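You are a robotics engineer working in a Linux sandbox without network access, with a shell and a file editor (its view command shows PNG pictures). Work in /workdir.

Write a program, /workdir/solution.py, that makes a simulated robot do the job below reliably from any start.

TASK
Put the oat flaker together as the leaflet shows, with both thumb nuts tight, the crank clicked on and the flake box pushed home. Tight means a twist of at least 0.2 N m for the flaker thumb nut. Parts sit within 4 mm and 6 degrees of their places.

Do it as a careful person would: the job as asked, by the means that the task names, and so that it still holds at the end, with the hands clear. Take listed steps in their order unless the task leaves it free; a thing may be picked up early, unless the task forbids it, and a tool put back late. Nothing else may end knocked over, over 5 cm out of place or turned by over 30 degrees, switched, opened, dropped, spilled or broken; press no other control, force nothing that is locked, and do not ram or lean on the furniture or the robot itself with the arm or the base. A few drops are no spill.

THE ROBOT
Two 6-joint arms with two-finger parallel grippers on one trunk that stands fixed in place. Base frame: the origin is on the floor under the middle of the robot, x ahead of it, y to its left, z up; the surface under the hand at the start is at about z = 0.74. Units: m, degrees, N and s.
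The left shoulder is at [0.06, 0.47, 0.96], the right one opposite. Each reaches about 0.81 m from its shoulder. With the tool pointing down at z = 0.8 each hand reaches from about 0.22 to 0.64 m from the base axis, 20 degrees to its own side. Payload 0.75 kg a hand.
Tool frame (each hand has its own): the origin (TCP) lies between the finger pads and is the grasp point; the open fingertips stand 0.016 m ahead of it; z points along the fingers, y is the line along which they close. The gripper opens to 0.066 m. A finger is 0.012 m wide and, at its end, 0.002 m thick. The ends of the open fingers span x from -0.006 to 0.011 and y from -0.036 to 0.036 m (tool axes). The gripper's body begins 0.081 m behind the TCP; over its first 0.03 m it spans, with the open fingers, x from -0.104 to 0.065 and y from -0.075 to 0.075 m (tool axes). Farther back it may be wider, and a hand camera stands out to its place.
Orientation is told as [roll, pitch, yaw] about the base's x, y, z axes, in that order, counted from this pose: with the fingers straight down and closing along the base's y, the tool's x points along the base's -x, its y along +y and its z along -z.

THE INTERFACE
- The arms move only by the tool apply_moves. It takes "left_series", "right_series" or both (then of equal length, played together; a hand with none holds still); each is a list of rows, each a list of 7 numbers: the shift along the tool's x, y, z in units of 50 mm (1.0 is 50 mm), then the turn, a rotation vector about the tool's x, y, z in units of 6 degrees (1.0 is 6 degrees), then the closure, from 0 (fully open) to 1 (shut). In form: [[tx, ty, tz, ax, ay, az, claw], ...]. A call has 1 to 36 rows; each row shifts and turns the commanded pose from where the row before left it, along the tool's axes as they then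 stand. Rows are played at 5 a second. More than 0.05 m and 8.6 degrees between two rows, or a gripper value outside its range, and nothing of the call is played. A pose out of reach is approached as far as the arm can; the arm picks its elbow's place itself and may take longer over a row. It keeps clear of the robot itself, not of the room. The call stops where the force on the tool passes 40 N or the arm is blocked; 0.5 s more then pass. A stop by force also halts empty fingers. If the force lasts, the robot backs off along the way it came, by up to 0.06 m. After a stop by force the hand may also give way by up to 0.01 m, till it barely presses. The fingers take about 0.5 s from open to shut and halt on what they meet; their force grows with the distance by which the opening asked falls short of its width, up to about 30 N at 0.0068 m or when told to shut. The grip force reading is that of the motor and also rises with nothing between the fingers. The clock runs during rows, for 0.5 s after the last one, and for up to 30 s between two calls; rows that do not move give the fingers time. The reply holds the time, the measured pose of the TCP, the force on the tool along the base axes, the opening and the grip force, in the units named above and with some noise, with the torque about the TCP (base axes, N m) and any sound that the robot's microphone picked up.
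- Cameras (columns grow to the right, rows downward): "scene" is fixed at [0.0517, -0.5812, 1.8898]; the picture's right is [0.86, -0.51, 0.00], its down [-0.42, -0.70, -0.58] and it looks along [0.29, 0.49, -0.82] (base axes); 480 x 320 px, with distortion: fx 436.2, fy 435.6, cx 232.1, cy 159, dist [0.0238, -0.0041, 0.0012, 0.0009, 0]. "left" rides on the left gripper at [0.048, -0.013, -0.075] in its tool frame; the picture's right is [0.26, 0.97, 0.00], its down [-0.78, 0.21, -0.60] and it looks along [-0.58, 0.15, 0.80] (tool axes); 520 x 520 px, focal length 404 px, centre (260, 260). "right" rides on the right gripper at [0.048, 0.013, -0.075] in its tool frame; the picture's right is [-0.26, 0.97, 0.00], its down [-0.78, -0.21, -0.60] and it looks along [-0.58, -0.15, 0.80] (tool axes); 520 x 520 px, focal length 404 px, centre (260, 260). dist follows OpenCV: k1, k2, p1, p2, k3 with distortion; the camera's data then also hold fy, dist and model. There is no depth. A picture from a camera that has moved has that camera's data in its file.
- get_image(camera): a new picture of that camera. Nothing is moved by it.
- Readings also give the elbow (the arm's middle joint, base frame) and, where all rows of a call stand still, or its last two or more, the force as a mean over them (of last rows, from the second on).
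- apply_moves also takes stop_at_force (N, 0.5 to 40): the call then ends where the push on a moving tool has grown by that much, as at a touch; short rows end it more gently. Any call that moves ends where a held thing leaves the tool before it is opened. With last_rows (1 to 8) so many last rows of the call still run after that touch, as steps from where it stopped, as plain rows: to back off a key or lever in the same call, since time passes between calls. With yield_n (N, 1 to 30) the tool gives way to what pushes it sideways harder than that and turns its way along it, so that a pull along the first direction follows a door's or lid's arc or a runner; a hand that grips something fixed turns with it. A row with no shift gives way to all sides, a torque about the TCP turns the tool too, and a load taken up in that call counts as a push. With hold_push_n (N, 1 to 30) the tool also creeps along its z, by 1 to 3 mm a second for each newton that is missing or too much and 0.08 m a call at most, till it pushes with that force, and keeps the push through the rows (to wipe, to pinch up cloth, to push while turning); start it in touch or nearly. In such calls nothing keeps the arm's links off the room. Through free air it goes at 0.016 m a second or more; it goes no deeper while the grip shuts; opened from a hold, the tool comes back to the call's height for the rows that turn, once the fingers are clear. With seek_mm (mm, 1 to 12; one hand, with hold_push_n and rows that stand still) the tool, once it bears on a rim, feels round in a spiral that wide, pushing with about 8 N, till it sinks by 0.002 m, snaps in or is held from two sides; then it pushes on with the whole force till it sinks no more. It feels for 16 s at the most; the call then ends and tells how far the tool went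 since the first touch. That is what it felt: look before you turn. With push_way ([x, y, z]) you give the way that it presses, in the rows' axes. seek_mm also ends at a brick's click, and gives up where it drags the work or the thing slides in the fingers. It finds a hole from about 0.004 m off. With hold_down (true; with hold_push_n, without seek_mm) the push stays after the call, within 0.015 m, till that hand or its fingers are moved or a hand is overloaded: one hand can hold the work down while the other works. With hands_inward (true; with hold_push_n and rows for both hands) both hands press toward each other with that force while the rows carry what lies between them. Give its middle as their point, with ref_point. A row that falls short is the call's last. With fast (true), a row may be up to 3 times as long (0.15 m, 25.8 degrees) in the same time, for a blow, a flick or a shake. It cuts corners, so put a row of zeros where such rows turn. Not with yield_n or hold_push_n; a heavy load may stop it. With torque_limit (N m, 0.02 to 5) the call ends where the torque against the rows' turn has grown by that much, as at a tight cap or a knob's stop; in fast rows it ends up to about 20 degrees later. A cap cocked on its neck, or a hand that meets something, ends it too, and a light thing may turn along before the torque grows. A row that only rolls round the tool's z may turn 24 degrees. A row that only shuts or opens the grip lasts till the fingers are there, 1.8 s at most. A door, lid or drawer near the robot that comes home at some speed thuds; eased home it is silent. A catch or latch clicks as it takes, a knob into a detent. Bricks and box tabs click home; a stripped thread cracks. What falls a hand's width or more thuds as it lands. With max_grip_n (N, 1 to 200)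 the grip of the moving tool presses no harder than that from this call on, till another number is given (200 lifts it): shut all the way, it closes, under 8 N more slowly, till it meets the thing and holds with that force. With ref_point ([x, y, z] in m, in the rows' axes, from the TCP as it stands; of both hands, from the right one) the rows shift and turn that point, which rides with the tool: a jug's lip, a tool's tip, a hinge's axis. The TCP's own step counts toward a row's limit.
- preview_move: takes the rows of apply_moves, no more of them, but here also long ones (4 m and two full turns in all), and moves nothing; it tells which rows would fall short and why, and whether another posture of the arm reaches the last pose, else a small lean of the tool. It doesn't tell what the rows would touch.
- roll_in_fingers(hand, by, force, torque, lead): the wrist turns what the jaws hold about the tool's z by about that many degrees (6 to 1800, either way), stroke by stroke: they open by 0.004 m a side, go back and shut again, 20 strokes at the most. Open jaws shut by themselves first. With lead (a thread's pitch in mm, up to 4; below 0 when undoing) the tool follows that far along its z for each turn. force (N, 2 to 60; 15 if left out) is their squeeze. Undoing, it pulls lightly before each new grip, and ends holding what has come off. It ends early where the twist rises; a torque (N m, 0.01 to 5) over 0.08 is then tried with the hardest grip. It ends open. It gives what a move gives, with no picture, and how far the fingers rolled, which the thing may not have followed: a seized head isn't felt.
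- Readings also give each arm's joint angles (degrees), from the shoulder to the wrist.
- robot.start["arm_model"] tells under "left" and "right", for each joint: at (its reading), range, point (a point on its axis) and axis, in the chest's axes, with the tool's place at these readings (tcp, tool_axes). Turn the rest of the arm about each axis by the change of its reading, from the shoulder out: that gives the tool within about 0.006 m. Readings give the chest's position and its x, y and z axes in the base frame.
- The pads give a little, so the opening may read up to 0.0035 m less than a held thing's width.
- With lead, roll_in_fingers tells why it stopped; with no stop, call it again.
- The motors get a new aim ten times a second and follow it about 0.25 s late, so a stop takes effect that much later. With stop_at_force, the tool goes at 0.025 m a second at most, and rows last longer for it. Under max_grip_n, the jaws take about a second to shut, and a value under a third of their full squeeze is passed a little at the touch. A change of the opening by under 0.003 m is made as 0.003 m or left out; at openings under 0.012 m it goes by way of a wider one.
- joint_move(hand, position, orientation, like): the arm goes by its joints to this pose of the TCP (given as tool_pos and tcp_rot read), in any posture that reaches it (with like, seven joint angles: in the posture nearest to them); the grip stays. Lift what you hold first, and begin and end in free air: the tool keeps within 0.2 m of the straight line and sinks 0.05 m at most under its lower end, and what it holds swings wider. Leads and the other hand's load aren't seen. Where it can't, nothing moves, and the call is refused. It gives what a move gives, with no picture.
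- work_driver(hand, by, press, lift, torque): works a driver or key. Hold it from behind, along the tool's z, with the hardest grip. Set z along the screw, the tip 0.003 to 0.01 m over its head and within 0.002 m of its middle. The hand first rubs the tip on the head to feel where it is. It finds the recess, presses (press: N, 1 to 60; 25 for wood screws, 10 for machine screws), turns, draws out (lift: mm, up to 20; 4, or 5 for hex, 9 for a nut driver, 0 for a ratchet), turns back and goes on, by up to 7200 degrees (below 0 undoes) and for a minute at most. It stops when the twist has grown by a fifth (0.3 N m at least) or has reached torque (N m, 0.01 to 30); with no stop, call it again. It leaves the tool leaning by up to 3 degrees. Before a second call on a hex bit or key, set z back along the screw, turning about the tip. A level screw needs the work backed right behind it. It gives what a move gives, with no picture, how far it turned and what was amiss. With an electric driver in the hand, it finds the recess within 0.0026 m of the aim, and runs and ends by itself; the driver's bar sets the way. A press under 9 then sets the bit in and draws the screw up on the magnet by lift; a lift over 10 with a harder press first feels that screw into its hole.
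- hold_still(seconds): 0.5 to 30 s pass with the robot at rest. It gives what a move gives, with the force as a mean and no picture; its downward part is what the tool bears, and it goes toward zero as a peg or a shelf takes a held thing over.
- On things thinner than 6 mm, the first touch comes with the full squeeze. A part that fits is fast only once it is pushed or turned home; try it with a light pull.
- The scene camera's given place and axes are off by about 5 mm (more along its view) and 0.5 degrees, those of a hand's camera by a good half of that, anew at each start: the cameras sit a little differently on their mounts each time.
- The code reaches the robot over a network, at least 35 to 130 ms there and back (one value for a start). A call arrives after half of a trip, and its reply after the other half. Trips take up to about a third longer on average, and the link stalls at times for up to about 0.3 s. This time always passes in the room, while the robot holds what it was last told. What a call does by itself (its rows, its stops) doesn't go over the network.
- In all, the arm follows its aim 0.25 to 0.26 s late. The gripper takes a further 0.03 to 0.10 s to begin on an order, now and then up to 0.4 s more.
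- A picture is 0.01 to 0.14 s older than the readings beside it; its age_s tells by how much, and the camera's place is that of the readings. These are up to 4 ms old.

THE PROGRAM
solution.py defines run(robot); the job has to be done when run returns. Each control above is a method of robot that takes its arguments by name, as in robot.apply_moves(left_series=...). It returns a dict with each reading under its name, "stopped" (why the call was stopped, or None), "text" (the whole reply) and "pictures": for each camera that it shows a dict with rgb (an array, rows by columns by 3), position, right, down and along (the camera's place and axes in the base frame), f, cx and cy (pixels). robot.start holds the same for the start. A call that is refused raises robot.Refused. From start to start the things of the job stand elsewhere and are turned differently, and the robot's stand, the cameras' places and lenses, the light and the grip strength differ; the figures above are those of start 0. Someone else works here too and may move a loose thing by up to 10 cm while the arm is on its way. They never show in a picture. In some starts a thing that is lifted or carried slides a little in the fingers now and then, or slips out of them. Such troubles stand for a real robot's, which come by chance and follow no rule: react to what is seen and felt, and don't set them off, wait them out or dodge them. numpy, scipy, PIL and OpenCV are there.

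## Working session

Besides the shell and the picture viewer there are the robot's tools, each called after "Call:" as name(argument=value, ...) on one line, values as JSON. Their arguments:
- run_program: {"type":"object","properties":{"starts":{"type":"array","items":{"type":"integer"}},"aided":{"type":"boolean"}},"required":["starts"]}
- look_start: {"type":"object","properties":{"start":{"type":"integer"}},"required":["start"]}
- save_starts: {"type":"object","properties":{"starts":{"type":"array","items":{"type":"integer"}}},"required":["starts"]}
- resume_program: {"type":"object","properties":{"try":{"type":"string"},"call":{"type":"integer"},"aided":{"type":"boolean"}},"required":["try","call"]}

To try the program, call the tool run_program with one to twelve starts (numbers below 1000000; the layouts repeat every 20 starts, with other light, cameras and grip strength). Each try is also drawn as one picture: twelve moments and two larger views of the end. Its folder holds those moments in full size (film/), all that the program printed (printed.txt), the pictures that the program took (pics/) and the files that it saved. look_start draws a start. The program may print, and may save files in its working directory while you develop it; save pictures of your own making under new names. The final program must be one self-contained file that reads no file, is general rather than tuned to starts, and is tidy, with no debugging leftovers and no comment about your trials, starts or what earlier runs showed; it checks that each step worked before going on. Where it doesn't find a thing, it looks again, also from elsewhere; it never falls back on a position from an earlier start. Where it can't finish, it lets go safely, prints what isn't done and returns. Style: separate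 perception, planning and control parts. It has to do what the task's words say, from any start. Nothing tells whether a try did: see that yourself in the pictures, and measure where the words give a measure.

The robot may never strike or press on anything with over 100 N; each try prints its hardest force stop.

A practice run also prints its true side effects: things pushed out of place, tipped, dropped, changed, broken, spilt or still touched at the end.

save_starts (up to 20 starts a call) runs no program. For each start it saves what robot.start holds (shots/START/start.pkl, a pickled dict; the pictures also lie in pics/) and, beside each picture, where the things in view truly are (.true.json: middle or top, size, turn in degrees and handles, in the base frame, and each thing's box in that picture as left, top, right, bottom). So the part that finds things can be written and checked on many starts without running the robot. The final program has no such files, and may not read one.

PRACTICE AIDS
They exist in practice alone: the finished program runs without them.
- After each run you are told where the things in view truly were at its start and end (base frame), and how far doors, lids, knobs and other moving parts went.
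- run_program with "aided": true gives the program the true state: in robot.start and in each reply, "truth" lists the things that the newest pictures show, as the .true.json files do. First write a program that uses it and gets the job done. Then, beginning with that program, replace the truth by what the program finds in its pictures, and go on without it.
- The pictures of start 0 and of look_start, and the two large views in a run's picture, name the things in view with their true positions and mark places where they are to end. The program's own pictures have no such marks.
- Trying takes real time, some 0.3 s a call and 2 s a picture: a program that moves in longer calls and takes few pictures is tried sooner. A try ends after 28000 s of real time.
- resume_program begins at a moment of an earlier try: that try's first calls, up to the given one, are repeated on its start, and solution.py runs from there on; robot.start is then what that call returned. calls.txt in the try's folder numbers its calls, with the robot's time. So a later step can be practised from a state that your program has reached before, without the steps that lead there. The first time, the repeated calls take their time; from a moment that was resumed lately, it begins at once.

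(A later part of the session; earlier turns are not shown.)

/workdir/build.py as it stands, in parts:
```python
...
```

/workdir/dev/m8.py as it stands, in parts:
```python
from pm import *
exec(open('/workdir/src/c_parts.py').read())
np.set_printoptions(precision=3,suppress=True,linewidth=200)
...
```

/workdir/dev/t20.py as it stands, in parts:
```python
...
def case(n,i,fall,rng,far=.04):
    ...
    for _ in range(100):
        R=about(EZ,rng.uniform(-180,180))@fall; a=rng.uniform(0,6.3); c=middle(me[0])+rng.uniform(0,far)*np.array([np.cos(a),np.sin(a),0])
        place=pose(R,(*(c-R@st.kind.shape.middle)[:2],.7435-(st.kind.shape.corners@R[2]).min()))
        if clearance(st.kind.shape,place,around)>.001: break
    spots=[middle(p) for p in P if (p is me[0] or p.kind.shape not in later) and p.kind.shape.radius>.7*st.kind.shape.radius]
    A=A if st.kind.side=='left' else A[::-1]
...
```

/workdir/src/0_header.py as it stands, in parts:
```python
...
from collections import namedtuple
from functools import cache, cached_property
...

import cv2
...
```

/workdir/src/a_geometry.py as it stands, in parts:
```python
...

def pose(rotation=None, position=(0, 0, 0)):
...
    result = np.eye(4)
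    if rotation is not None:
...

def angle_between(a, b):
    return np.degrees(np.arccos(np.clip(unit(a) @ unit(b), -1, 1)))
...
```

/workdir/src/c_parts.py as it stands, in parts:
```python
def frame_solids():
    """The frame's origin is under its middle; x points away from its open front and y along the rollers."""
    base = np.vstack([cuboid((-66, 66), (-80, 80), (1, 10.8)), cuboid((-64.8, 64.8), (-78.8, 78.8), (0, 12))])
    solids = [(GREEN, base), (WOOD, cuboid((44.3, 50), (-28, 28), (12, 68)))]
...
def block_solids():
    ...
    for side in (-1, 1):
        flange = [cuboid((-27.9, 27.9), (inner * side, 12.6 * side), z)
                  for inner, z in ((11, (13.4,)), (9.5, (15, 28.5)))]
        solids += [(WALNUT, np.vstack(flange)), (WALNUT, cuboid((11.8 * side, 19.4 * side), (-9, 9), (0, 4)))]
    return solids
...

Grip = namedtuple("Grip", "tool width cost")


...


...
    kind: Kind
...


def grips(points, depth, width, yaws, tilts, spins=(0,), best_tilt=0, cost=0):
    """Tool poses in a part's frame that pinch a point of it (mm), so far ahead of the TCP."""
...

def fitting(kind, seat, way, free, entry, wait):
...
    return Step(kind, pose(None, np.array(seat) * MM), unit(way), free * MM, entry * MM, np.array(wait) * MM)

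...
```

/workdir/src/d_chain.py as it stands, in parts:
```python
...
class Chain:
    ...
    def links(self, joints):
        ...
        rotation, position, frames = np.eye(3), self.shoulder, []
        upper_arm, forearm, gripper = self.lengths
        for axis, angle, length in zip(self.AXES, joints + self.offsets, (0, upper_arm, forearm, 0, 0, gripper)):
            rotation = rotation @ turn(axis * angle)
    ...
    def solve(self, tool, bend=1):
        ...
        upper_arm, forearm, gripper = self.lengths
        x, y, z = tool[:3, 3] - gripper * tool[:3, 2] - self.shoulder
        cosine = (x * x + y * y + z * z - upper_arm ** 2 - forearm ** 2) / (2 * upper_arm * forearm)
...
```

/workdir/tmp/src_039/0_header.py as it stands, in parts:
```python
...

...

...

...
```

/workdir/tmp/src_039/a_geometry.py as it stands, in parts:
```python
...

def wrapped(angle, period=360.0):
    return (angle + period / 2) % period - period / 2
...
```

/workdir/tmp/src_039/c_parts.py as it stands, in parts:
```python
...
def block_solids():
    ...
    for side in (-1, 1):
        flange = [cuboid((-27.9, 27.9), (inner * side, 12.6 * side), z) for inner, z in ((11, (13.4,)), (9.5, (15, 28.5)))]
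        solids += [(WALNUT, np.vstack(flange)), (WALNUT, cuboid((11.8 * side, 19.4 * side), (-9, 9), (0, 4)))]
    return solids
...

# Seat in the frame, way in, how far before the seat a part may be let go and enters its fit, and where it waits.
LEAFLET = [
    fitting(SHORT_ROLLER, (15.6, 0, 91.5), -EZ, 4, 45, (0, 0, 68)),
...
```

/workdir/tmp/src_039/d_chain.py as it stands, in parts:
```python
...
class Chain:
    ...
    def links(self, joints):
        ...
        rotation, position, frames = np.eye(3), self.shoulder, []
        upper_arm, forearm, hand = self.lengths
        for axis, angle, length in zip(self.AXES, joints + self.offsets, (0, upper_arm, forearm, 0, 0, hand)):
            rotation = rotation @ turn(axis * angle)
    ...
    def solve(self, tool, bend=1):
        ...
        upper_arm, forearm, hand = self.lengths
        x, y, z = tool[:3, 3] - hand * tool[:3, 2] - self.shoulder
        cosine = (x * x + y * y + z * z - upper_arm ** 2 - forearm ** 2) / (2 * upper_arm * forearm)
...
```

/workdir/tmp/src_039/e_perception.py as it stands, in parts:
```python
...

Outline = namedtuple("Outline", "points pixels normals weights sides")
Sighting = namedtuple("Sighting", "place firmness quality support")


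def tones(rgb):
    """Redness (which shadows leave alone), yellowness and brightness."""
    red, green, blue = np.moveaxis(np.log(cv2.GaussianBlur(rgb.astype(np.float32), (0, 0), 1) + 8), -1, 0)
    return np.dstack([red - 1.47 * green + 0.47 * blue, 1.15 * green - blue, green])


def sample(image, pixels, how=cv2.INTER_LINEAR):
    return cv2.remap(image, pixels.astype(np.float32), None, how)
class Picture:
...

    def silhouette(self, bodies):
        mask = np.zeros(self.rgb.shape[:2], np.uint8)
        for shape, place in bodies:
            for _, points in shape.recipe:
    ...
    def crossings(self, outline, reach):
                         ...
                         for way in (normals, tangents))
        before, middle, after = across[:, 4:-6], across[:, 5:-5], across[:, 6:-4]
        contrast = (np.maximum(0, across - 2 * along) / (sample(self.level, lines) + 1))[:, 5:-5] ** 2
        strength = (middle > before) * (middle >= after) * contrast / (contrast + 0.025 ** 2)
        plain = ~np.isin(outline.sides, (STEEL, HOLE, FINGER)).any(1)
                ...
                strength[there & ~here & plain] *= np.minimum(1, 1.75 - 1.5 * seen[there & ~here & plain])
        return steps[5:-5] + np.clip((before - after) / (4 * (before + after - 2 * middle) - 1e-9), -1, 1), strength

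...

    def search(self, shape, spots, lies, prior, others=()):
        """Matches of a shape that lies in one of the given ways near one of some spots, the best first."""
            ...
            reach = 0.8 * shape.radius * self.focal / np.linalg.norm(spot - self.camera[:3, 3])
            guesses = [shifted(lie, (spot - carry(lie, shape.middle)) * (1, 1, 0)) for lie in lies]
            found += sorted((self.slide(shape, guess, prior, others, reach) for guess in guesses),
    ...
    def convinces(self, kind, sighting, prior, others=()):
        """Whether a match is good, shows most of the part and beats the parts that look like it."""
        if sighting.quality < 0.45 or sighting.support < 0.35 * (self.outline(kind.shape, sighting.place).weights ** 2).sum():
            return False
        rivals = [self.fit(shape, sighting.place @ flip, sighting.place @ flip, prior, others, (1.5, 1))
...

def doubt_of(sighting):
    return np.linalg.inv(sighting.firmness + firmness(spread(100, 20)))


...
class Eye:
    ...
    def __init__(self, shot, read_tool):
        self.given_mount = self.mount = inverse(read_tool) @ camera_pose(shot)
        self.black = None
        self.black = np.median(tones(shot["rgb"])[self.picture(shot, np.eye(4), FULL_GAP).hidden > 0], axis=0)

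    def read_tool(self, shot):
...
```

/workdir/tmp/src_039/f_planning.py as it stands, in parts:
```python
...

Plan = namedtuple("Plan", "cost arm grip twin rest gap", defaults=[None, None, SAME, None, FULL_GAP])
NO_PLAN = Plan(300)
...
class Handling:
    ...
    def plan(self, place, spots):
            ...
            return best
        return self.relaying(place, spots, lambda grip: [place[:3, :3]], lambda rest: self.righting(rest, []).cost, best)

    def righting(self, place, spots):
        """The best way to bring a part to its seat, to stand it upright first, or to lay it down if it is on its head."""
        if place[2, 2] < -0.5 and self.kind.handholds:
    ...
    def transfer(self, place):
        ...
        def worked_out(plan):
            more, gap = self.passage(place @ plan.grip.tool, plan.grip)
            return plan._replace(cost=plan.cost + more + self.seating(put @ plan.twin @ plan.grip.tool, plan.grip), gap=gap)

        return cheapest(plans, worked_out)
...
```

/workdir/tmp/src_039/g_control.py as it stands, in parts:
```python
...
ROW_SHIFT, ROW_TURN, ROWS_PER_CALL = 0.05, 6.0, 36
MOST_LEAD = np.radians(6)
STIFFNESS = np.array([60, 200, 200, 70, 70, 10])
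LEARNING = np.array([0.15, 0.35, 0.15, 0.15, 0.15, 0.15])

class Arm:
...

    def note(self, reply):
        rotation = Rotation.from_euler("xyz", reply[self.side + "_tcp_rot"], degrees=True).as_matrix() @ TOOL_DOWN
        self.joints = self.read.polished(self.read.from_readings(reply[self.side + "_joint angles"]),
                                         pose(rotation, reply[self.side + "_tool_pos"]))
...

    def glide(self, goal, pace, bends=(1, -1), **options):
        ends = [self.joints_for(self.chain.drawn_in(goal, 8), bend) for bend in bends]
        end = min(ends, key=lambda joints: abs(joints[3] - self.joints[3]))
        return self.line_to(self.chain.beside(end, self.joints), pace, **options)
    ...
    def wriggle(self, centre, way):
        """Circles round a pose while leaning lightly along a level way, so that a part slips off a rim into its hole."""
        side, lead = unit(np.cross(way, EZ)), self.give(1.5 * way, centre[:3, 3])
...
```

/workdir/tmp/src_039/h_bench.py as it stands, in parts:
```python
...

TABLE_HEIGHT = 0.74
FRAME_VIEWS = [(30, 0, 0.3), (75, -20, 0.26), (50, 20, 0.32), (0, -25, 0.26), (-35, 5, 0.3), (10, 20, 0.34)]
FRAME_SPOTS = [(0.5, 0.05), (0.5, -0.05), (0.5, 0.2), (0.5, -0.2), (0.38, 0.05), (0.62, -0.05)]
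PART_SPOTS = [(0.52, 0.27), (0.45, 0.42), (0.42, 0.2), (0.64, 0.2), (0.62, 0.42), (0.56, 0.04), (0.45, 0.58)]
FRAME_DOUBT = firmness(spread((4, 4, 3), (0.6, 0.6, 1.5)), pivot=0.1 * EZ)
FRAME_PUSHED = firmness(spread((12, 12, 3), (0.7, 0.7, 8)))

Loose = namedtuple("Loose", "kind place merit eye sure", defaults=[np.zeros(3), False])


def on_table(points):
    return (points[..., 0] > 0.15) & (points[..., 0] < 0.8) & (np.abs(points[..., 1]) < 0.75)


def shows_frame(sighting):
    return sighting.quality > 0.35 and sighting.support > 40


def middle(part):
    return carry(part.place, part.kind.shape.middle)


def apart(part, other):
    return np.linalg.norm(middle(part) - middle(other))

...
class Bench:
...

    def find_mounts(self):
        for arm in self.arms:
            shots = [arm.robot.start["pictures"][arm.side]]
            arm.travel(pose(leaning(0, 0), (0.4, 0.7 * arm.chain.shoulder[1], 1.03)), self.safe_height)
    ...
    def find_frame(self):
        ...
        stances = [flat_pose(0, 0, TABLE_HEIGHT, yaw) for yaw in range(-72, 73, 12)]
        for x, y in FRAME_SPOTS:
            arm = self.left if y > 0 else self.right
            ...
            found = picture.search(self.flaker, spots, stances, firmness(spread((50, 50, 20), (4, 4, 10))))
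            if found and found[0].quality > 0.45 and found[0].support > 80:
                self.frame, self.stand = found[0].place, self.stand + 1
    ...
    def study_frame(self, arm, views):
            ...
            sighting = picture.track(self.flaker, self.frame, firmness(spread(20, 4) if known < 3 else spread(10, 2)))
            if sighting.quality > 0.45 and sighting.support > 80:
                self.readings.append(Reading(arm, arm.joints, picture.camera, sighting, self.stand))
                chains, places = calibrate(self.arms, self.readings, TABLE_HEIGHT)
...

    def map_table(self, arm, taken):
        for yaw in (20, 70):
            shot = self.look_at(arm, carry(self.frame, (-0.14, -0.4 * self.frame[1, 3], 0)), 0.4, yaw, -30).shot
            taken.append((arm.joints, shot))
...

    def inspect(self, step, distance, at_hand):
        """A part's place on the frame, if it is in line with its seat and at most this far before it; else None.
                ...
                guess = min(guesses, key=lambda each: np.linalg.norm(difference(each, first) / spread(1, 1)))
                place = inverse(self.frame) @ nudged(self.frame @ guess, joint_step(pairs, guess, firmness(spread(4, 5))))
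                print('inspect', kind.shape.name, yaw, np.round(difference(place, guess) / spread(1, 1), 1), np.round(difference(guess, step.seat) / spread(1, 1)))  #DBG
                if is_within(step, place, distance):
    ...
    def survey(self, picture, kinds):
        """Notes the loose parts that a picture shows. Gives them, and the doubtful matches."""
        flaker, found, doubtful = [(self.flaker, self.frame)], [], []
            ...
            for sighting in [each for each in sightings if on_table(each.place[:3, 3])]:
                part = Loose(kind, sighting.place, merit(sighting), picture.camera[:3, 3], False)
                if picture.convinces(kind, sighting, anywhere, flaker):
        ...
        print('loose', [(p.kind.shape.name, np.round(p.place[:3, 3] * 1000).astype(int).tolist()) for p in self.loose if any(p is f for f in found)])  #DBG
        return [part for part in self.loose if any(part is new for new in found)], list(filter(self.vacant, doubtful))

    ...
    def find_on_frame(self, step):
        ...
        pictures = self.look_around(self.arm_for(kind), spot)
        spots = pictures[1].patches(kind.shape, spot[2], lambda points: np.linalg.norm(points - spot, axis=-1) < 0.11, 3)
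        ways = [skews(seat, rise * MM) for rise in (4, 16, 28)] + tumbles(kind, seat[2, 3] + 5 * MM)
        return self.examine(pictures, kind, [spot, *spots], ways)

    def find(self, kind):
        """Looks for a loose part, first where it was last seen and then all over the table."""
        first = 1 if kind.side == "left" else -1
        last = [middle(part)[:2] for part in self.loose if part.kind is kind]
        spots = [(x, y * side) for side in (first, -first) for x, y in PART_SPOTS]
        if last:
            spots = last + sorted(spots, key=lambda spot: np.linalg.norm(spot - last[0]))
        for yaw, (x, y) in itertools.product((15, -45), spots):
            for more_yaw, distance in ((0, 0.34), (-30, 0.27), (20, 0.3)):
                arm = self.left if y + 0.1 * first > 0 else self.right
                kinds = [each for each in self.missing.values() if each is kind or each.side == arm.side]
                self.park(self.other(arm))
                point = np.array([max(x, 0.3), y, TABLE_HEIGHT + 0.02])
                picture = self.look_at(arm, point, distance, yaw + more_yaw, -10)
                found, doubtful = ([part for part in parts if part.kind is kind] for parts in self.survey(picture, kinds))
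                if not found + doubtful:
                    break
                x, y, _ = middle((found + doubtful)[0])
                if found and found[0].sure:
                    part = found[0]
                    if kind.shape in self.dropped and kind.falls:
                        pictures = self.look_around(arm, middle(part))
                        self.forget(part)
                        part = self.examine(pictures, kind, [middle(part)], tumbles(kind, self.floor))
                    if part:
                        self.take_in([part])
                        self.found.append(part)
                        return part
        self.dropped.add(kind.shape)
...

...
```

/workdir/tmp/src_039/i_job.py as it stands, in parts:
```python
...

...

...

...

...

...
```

```bash
cd /workdir && cat > tmp/e1.py <<'EOF'
from dev.ed import edit
edit('a_geometry.py',
 ('def wrapped(','def angle_between'),'',
 'def pose(rotation=None, position=(0, 0, 0)):\n','def pose(rotation=None, position=(0, 0, 0)):\n    """A pose is a 4 x 4 matrix of axes and position (m)."""\n')
edit('c_parts.py',
 '''        flange = [cuboid((-27.9, 27.9), (inner * side, 12.6 * side), z) for inner, z in ((11, (13.4,)), (9.5, (15, 28.5)))]
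''','''        flange = [cuboid((-27.9, 27.9), (inner * side, 12.6 * side), z)
                  for inner, z in ((11, (13.4,)), (9.5, (15, 28.5)))]
''',
 'def frame_solids():\n','def frame_solids():\n    """The frame\'s origin is under its middle; x points away from its open front and y along the rollers."""\n',
 ('Grip = namedtuple','def grips'),'''Grip = namedtuple("Grip", "tool width cost")


class Kind(NamedTuple):
    shape: Shape
    side: str  # The hand that takes it by preference.
    twins: Sequence  # Turns that make no difference to how it fits.
    grips: Sequence  # Grips by which it can be fitted.
    rivals: Sequence = ()  # Shapes and turns that it could be mistaken for.
    falls: Sequence = ()  # The ways in which it can lie when it has fallen over.
    handholds: Sequence = ()  # More grips, by which it can only be laid anew.


class Step(NamedTuple):
    kind: Kind
    seat: np.ndarray  # The part's pose on the frame.
    way: np.ndarray  # The direction in which it goes in.
    free: float  # How far before its seat it may be let go.
    entry: float  # How far before its seat it enters its fit.
    wait: np.ndarray  # Where it waits to be lined up, counted from its seat.


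''',
 '# Seat in the frame, way in, how far before the seat a part may be let go and enters its fit, and where it waits.\n','',
 'def fitting(kind, seat, way, free, entry, wait):\n','def fitting(kind, seat, way, free, entry, wait):\n    """A step of the leaflet, from lengths in mm."""\n')
edit('0_header.py','from functools import cache, cached_property\n','from functools import cache, cached_property\nfrom typing import NamedTuple, Sequence\n')
s=open('src/d_chain.py').read()
for a,b in [('upper_arm, forearm, hand =','upper_arm, forearm, gripper ='),('0, 0, hand))','0, 0, gripper))'),('- hand * tool','- gripper * tool')]: assert a in s; s=s.replace(a,b)
open('src/d_chain.py','w').write(s)
EOF
python tmp/e1.py 2>&1 || PYTHONPATH=. python tmp/e1.py; grep -n "hand" src/d_chain.py; sed -n 80,130p dev/debug.py
```

```text
def _run(robot):
    global _RESUME,_BASE,_LATER
    if _CASES:
        r=robot.hold_still(seconds=0.5); _,_LATER,_BASE,_RESUME=min(_CASES,key=lambda c: abs(r['t']-c[0]))
    if not _RESUME: return _run0(robot)
    job,load=_restore(_RESUME,robot)
    if load: _PENDING.append(load)
    for o,d in [(job,dict(robot=robot,load=load,rest=None,part_at_frame=False)),(job.bench,dict(stand=1,dropped=set(),found=[]))]+[(a,dict(heard_snap=False)) for a in job.arms]:
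        for k,v in d.items(): o.__dict__.setdefault(k,v)
    for a in job.arms:
        old=a.tool; a.note(r); print('resume drift',difference(a.tool,old)/spread(1,1),a.gap)
    if _LATER:
        for a in job.arms: a.forget_aim(); a.claw=0.0
        job.bench.dropped.add(LEAFLET[len(job.bench.fitted)].kind.shape)
        if load: _PENDING.clear(); job.load=None; job.part_at_frame=True
    if 'experiment' in globals(): return experiment(job,load)
    Job.__init__=lambda s,r: s.__dict__.update(job.__dict__)
    def rest(self):
        for step in LEAFLET[len(self.bench.fitted):]: self.persist(lambda again: self.fit(step, again))
    Job.assemble=rest
    _run0(robot)
def run(robot):
    t=time.time()
    try: _run(_Rec(robot))
    except Exception: print(traceback.format_exc()); _print(traceback.format_exc().splitlines()[-1])
    finally:
        _print(f'real {time.time()-t:.0f}s cpu {time.process_time():.0f}s pics {len(_PICS)}')
        for p in _PICS: p['shot']={**p['shot'],'rgb':cv2.imencode('.png',p['shot']['rgb'])[1]}
        pickle.dump(dict(start=robot.start,pics=_PICS,calls=_CALLS),open('log.pkl','wb'))
```

```bash
cd /workdir && grep -c "class Kind" src/c_parts.py && cat > tmp/e2.py <<'EOF'
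from dev.ed import edit
edit('e_perception.py',
 ('Outline = namedtuple','def tones'),'''Outline = namedtuple("Outline", "points pixels normals weights sides")


class Sighting(NamedTuple):
    place: np.ndarray
    firmness: np.ndarray  # Inverse covariance of the place.
    quality: float  # The share of the expected edge points that were found.
    support: float  # Their number.


''',
 '    def silhouette(self, bodies):\n','    def silhouette(self, bodies):\n        """A mask of the pixels that some (shape, pose) bodies cover."""\n',
 'before, middle, after = across','before, peak, after = across',
 '(middle > before) * (middle >= after)','(peak > before) * (peak >= after)',
 'after - 2 * middle)','after - 2 * peak)',
 'def search(self, shape, spots, lies, prior, others=()):','def search(self, shape, spots, stances, prior, others=()):',
 'guesses = [shifted(lie, (spot - carry(lie, shape.middle)) * (1, 1, 0)) for lie in lies]',
 'guesses = [shifted(stance, (spot - carry(stance, shape.middle)) * (1, 1, 0)) for stance in stances]',
 '''        if sighting.quality < 0.45 or sighting.support < 0.35 * (self.outline(kind.shape, sighting.place).weights ** 2).sum():
''','''        whole = (self.outline(kind.shape, sighting.place).weights ** 2).sum()
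        if sighting.quality < 0.45 or sighting.support < 0.35 * whole:
''',
 '''        self.black = None
        self.black = np.median(tones(shot["rgb"])[self.picture(shot, np.eye(4), FULL_GAP).hidden > 0], axis=0)
''','''        fingers = Picture(shot, self.mount, None).silhouette([(Shape(finger_solids(FULL_GAP)), SAME)])
        self.black = np.median(tones(shot["rgb"])[fingers > 0], axis=0)
''',
 'def doubt_of(sighting):\n','def doubt_of(sighting):\n    """Covariance of a sighting\'s place."""\n')
edit('f_planning.py',
 '''        return self.relaying(place, spots, lambda grip: [place[:3, :3]], lambda rest: self.righting(rest, []).cost, best)
''','''        return self.relaying(place, spots, lambda grip: [place[:3, :3]],
                             lambda rest: self.righting(rest, []).cost, best)
''',
 '"""The best way to bring a part to its seat, to stand it upright first, or to lay it down if it is on its head."""',
 '"""The best way to bring a part to its seat or first stand it upright; one on its head is first laid down."""',
 '''            return plan._replace(cost=plan.cost + more + self.seating(put @ plan.twin @ plan.grip.tool, plan.grip), gap=gap)
''','''            more += self.seating(put @ plan.twin @ plan.grip.tool, plan.grip)
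            return plan._replace(cost=plan.cost + more, gap=gap)
''',
 'Plan = namedtuple("Plan"','# A plan with a rest lays the part anew in that pose; one without brings it to its seat, turned by the twin.\nPlan = namedtuple("Plan"')
edit('g_control.py',
 '"""Circles round a pose while leaning lightly along a level way, so that a part slips off a rim into its hole."""',
 '"""Circles round a pose, leaning lightly along a level way, so that a part slips off a rim into its hole."""',
 '''MOST_LEAD = np.radians(6)
STIFFNESS = np.array([60, 200, 200, 70, 70, 10])
''','''MOST_LEAD = np.radians(6)  # How far a joint's aim may lie beyond what the hand touches, which bounds the force.
STIFFNESS = np.array([60, 200, 200, 70, 70, 10])  # N m for each radian.
''',
 '    def note(self, reply):\n','    def note(self, reply):\n        """Takes in the readings of a reply."""\n',
 '    def glide(self, goal, pace, bends=(1, -1), **options):\n','    def glide(self, goal, pace, bends=(1, -1), **options):\n        """Moves the tool straight to a pose, so many metres a row."""\n')
import re
s=open('src/h_bench.py').read()
s=re.sub(r'(?<![.\w])middle\((part|other)\)(?!:)',r'\1.middle',s)
open('src/h_bench.py','w').write(s)
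edit('h_bench.py',
 ('TABLE_HEIGHT = 0.74','def on_table'),'''TABLE_HEIGHT = 0.74
# Yaw, tilt and distance of the looks at the frame by which an arm is calibrated.
FRAME_VIEWS = [(30, 0, 0.3), (75, -20, 0.26), (50, 20, 0.32), (0, -25, 0.26), (-35, 5, 0.3), (10, 20, 0.34)]
# Where the cameras are pointed to cover the table; the search for parts takes in both sides.
FRAME_SEARCH = [(0.5, 0.05), (0.5, -0.05), (0.5, 0.2), (0.5, -0.2), (0.38, 0.05), (0.62, -0.05)]
PART_SEARCH = [(0.52, 0.27), (0.45, 0.42), (0.42, 0.2), (0.64, 0.2), (0.62, 0.42), (0.56, 0.04), (0.45, 0.58)]
FRAME_DOUBT = firmness(spread((4, 4, 3), (0.6, 0.6, 1.5)), pivot=0.1 * EZ)
FRAME_PUSHED = firmness(spread((12, 12, 3), (0.7, 0.7, 8)))


class Loose(NamedTuple):
    """A part that is not fitted yet, as last seen."""
    kind: Kind
    place: np.ndarray
    merit: float
    eye: np.ndarray = np.zeros(3)  # Where it was seen from.
    sure: bool = False  # Whether a look from elsewhere has borne it out.

    @property
    def middle(self):
        return carry(self.place, self.kind.shape.middle)


''',
 ('def middle(part):','def apart'),'''def shows_frame_well(sighting):
    return sighting.quality > 0.45 and sighting.support > 80


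''',
 'in FRAME_SPOTS','in FRAME_SEARCH',
 'if found and found[0].quality > 0.45 and found[0].support > 80:','if found and shows_frame_well(found[0]):',
 '            if sighting.quality > 0.45 and sighting.support > 80:\n','            if shows_frame_well(sighting):\n',
 '    def find_mounts(self):\n','    def find_mounts(self):\n        """Finds how each camera sits on its hand, from pictures of the fingers before three backgrounds."""\n',
 '    def map_table(self, arm, taken):\n','    def map_table(self, arm, taken):\n        """Maps the bare table around the frame, from pictures already taken and two more of what lies before it."""\n',
 '''                place = inverse(self.frame) @ nudged(self.frame @ guess, joint_step(pairs, guess, firmness(spread(4, 5))))
''','''                miss = joint_step(pairs, guess, firmness(spread(4, 5)))
                place = inverse(self.frame) @ nudged(self.frame @ guess, miss)
''',
 '''        spots = pictures[1].patches(kind.shape, spot[2], lambda points: np.linalg.norm(points - spot, axis=-1) < 0.11, 3)
''','''        spots = pictures[1].patches(kind.shape, spot[2], lambda at: np.linalg.norm(at - spot, axis=-1) < 0.11, 3)
''',
 ('    def find(self, kind):','    def follow_part'),'''    def find(self, kind):
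        """Looks for a loose part, first where it was last seen and then all over the table, from two sides."""
        first = 1 if kind.side == "left" else -1
        last = [part.middle[:2] for part in self.loose if part.kind is kind]
        spots = [(x, y * side) for side in (first, -first) for x, y in PART_SEARCH]
        if last:
            spots = last + sorted(spots, key=lambda spot: np.linalg.norm(spot - last[0]))
        for yaw, (x, y) in itertools.product((15, -45), spots):
            part = self.find_near(kind, x, y, yaw)
            if part:
                self.take_in([part])
                self.found.append(part)
                return part
        self.dropped.add(kind.shape)
        raise Trouble(f"the {kind.shape.name} was not found")

    def find_near(self, kind, x, y, yaw):
        """Looks for a loose part around a spot, and makes sure of what shows there by looking from elsewhere."""
        for more_yaw, distance in ((0, 0.34), (-30, 0.27), (20, 0.3)):
            arm = self.arm_for(kind) if abs(y) < 0.1 else self.left if y > 0 else self.right
            kinds = [each for each in self.missing.values() if each is kind or each.side == arm.side]
            self.park(self.other(arm))
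            picture = self.look_at(arm, np.array([max(x, 0.3), y, TABLE_HEIGHT + 0.02]), distance, yaw + more_yaw, -10)
            part = next((part for part in self.survey(picture, kinds) if part.kind is kind), None)
            if part is None:
                break
            x, y, _ = part.middle
            if part.sure and kind.shape in self.dropped and kind.falls:
                pictures = self.look_around(arm, part.middle)
                self.forget(part)
                part = self.examine(pictures, kind, [part.middle], tumbles(kind, self.floor))
            if part and part.sure:
                return part
        return None

''',
 '"""Notes the loose parts that a picture shows. Gives them, and the doubtful matches."""','"""Notes the loose parts that a picture shows. Gives them, followed by the doubtful matches."""',
 'if any(part is new for new in found)], list(filter(self.vacant, doubtful))','if any(part is new for new in found)] + [*filter(self.vacant, doubtful)]',
 'merit(sighting), picture.camera[:3, 3], False)','merit(sighting), picture.camera[:3, 3])',
 '''        return [(self.flaker, self.frame)] + [(other.kind.shape, other.place) for other in self.loose if other is not part]
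''','''        others = [(other.kind.shape, other.place) for other in self.loose if other is not part]
        return [(self.flaker, self.frame), *others]
''')
EOF
python tmp/e2.py && python build.py final && python dev/lint.py
```

```text
1
unused def run
no doc block_solids
no doc run
no doc __init__
no doc __init__
no doc __init__
no doc misses
no doc __init__
no doc __init__
no doc pull_frame
no doc plan_for
no doc line_up
no doc insert
long function screw_down 34
no doc worked_out
check 1382 def open(self, gap=FULL_GAP):
check 1899 print(f"Mishap: {trouble}.")
long 1989 125
check 2189 print("The oat flaker is put together.")
check 2192 print(f"Gave up, as {trouble}. Not fitted: {', '.join(missing)}.")
check 2196 print(f"The hands could not be taken clear, as {trouble}.")
2196 lines
```

```bash
cd /workdir && cat > tmp/e3.py <<'EOF'
from dev.ed import edit
edit('h_bench.py',
 'part = next((part for part in self.survey(picture, kinds) if part.kind is kind), None)','part = next((each for each in self.survey(picture, kinds) if each.kind is kind), None)',
 '    def inspect(self, step','''    def sight_nut(self, picture, step, height):
        """Where a nut is that was about this high over its seat, and how high it is now."""
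        pair = self.sight_part(picture, NUT.shape, [before_seat(step, height)], spread((1, 1, 2), 0.5))
        if not pair:
            raise Trouble("the thumb nut is not seen on its stud")
        nut, frame = (sighting.place for sighting in pair)
        return nut[:3, 3], (inverse(frame) @ nut - step.seat)[2, 3]

    def inspect(self, step''')
edit('i_job.py',
 ('                pair = bench.sight_part(arm.look(), NUT.shape',"                print('  nut'"),'''                nut, height = bench.sight_nut(arm.look(), step, height)
''',
 'class Job:\n','class Job:\n    """Takes the leaflet\'s steps in their order, checking each before the next."""\n\n',
 '    def pull_frame(self, arm, spot):\n','    def pull_frame(self, arm, spot):\n        """Takes the frame by a cheek, slides it toward a spot and looks where it has got to."""\n',
 '    def plan_for(self, step, part):\n','    def plan_for(self, step, part):\n        """The plan for a part, by the preferred hand if that can take it."""\n',
 '''            plan = Handling(arm, step, bench.around(part), bench.frame, bench.fitted).plan(part.place, bench.spots_for(part))
''','''            handling = Handling(arm, step, bench.around(part), bench.frame, bench.fitted)
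            plan = handling.plan(part.place, bench.spots_for(part))
''',
 '    def line_up(self, load):\n','    def line_up(self, load):\n        """Centres a held part just before its fit."""\n',
 '    def insert(self, load):\n','    def insert(self, load):\n        """Moves a held part in till it may be let go; where it jams, it is drawn back and lined up anew."""\n',
 'except (Trouble, self.robot.Refused) as trouble:','except (Trouble, self.robot.Refused, np.linalg.LinAlgError) as trouble:',
 'def run(robot):\n','def run(robot):\n    """Does the job, or as much of it as can be done, and leaves the hands empty and clear."""\n')
EOF
python tmp/e3.py && python build.py final && python dev/lint.py | grep -v "no doc" && python -c "import solution" && sed -i 's/middle(p)/p.middle/g; s/middle(me\[0\])/me[0].middle/' dev/t12.py dev/t20.py; grep -h "twist" runs/037_start42/trace.txt | tr -s ' ' | cut -c1-120
```

```text
unused def run
long function screw_down 31
check 1382 def open(self, gap=FULL_GAP):
check 1909 print(f"Mishap: {trouble}.")
check 2202 print("The oat flaker is put together.")
check 2205 print(f"Gave up, as {trouble}. Not fitted: {', '.join(missing)}.")
check 2209 print(f"The hands could not be taken clear, as {trouble}.")
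2209 lines
[419] twist 2.5 0.38 [-0.25 -0.09 0.36] [-3.7 4.7 -0.3]
[420] twist 5.0 0.46 [-0.07 -0.1 0.44] [-5.2 5.4 -0.1]
[559] twist 2.5 0.27 [-0.11 0.1 0.25] [4.3 2.6 4.9]
[560] twist 5.0 0.27 [-0.05 0.19 0.18] [3.2 1.1 4.6]
[561] twist 7.5 0.27 [0. 0.07 0.13] [3.4 1.8 3.9]
[562] twist 10.0 0.27 [-0.04 0.11 0.21] [2.6 0.2 5.4]
[563] twist 12.5 0.33 [-0.01 0.11 0.32] [2.4 0.5 3.5]
[564] twist 15.0 0.43 [-0.1 0.19 0.42] [2.3 0.6 4. ]
```

```bash
cd /workdir && python build.py && python -c "import solution"
```

```text
(no output)
```

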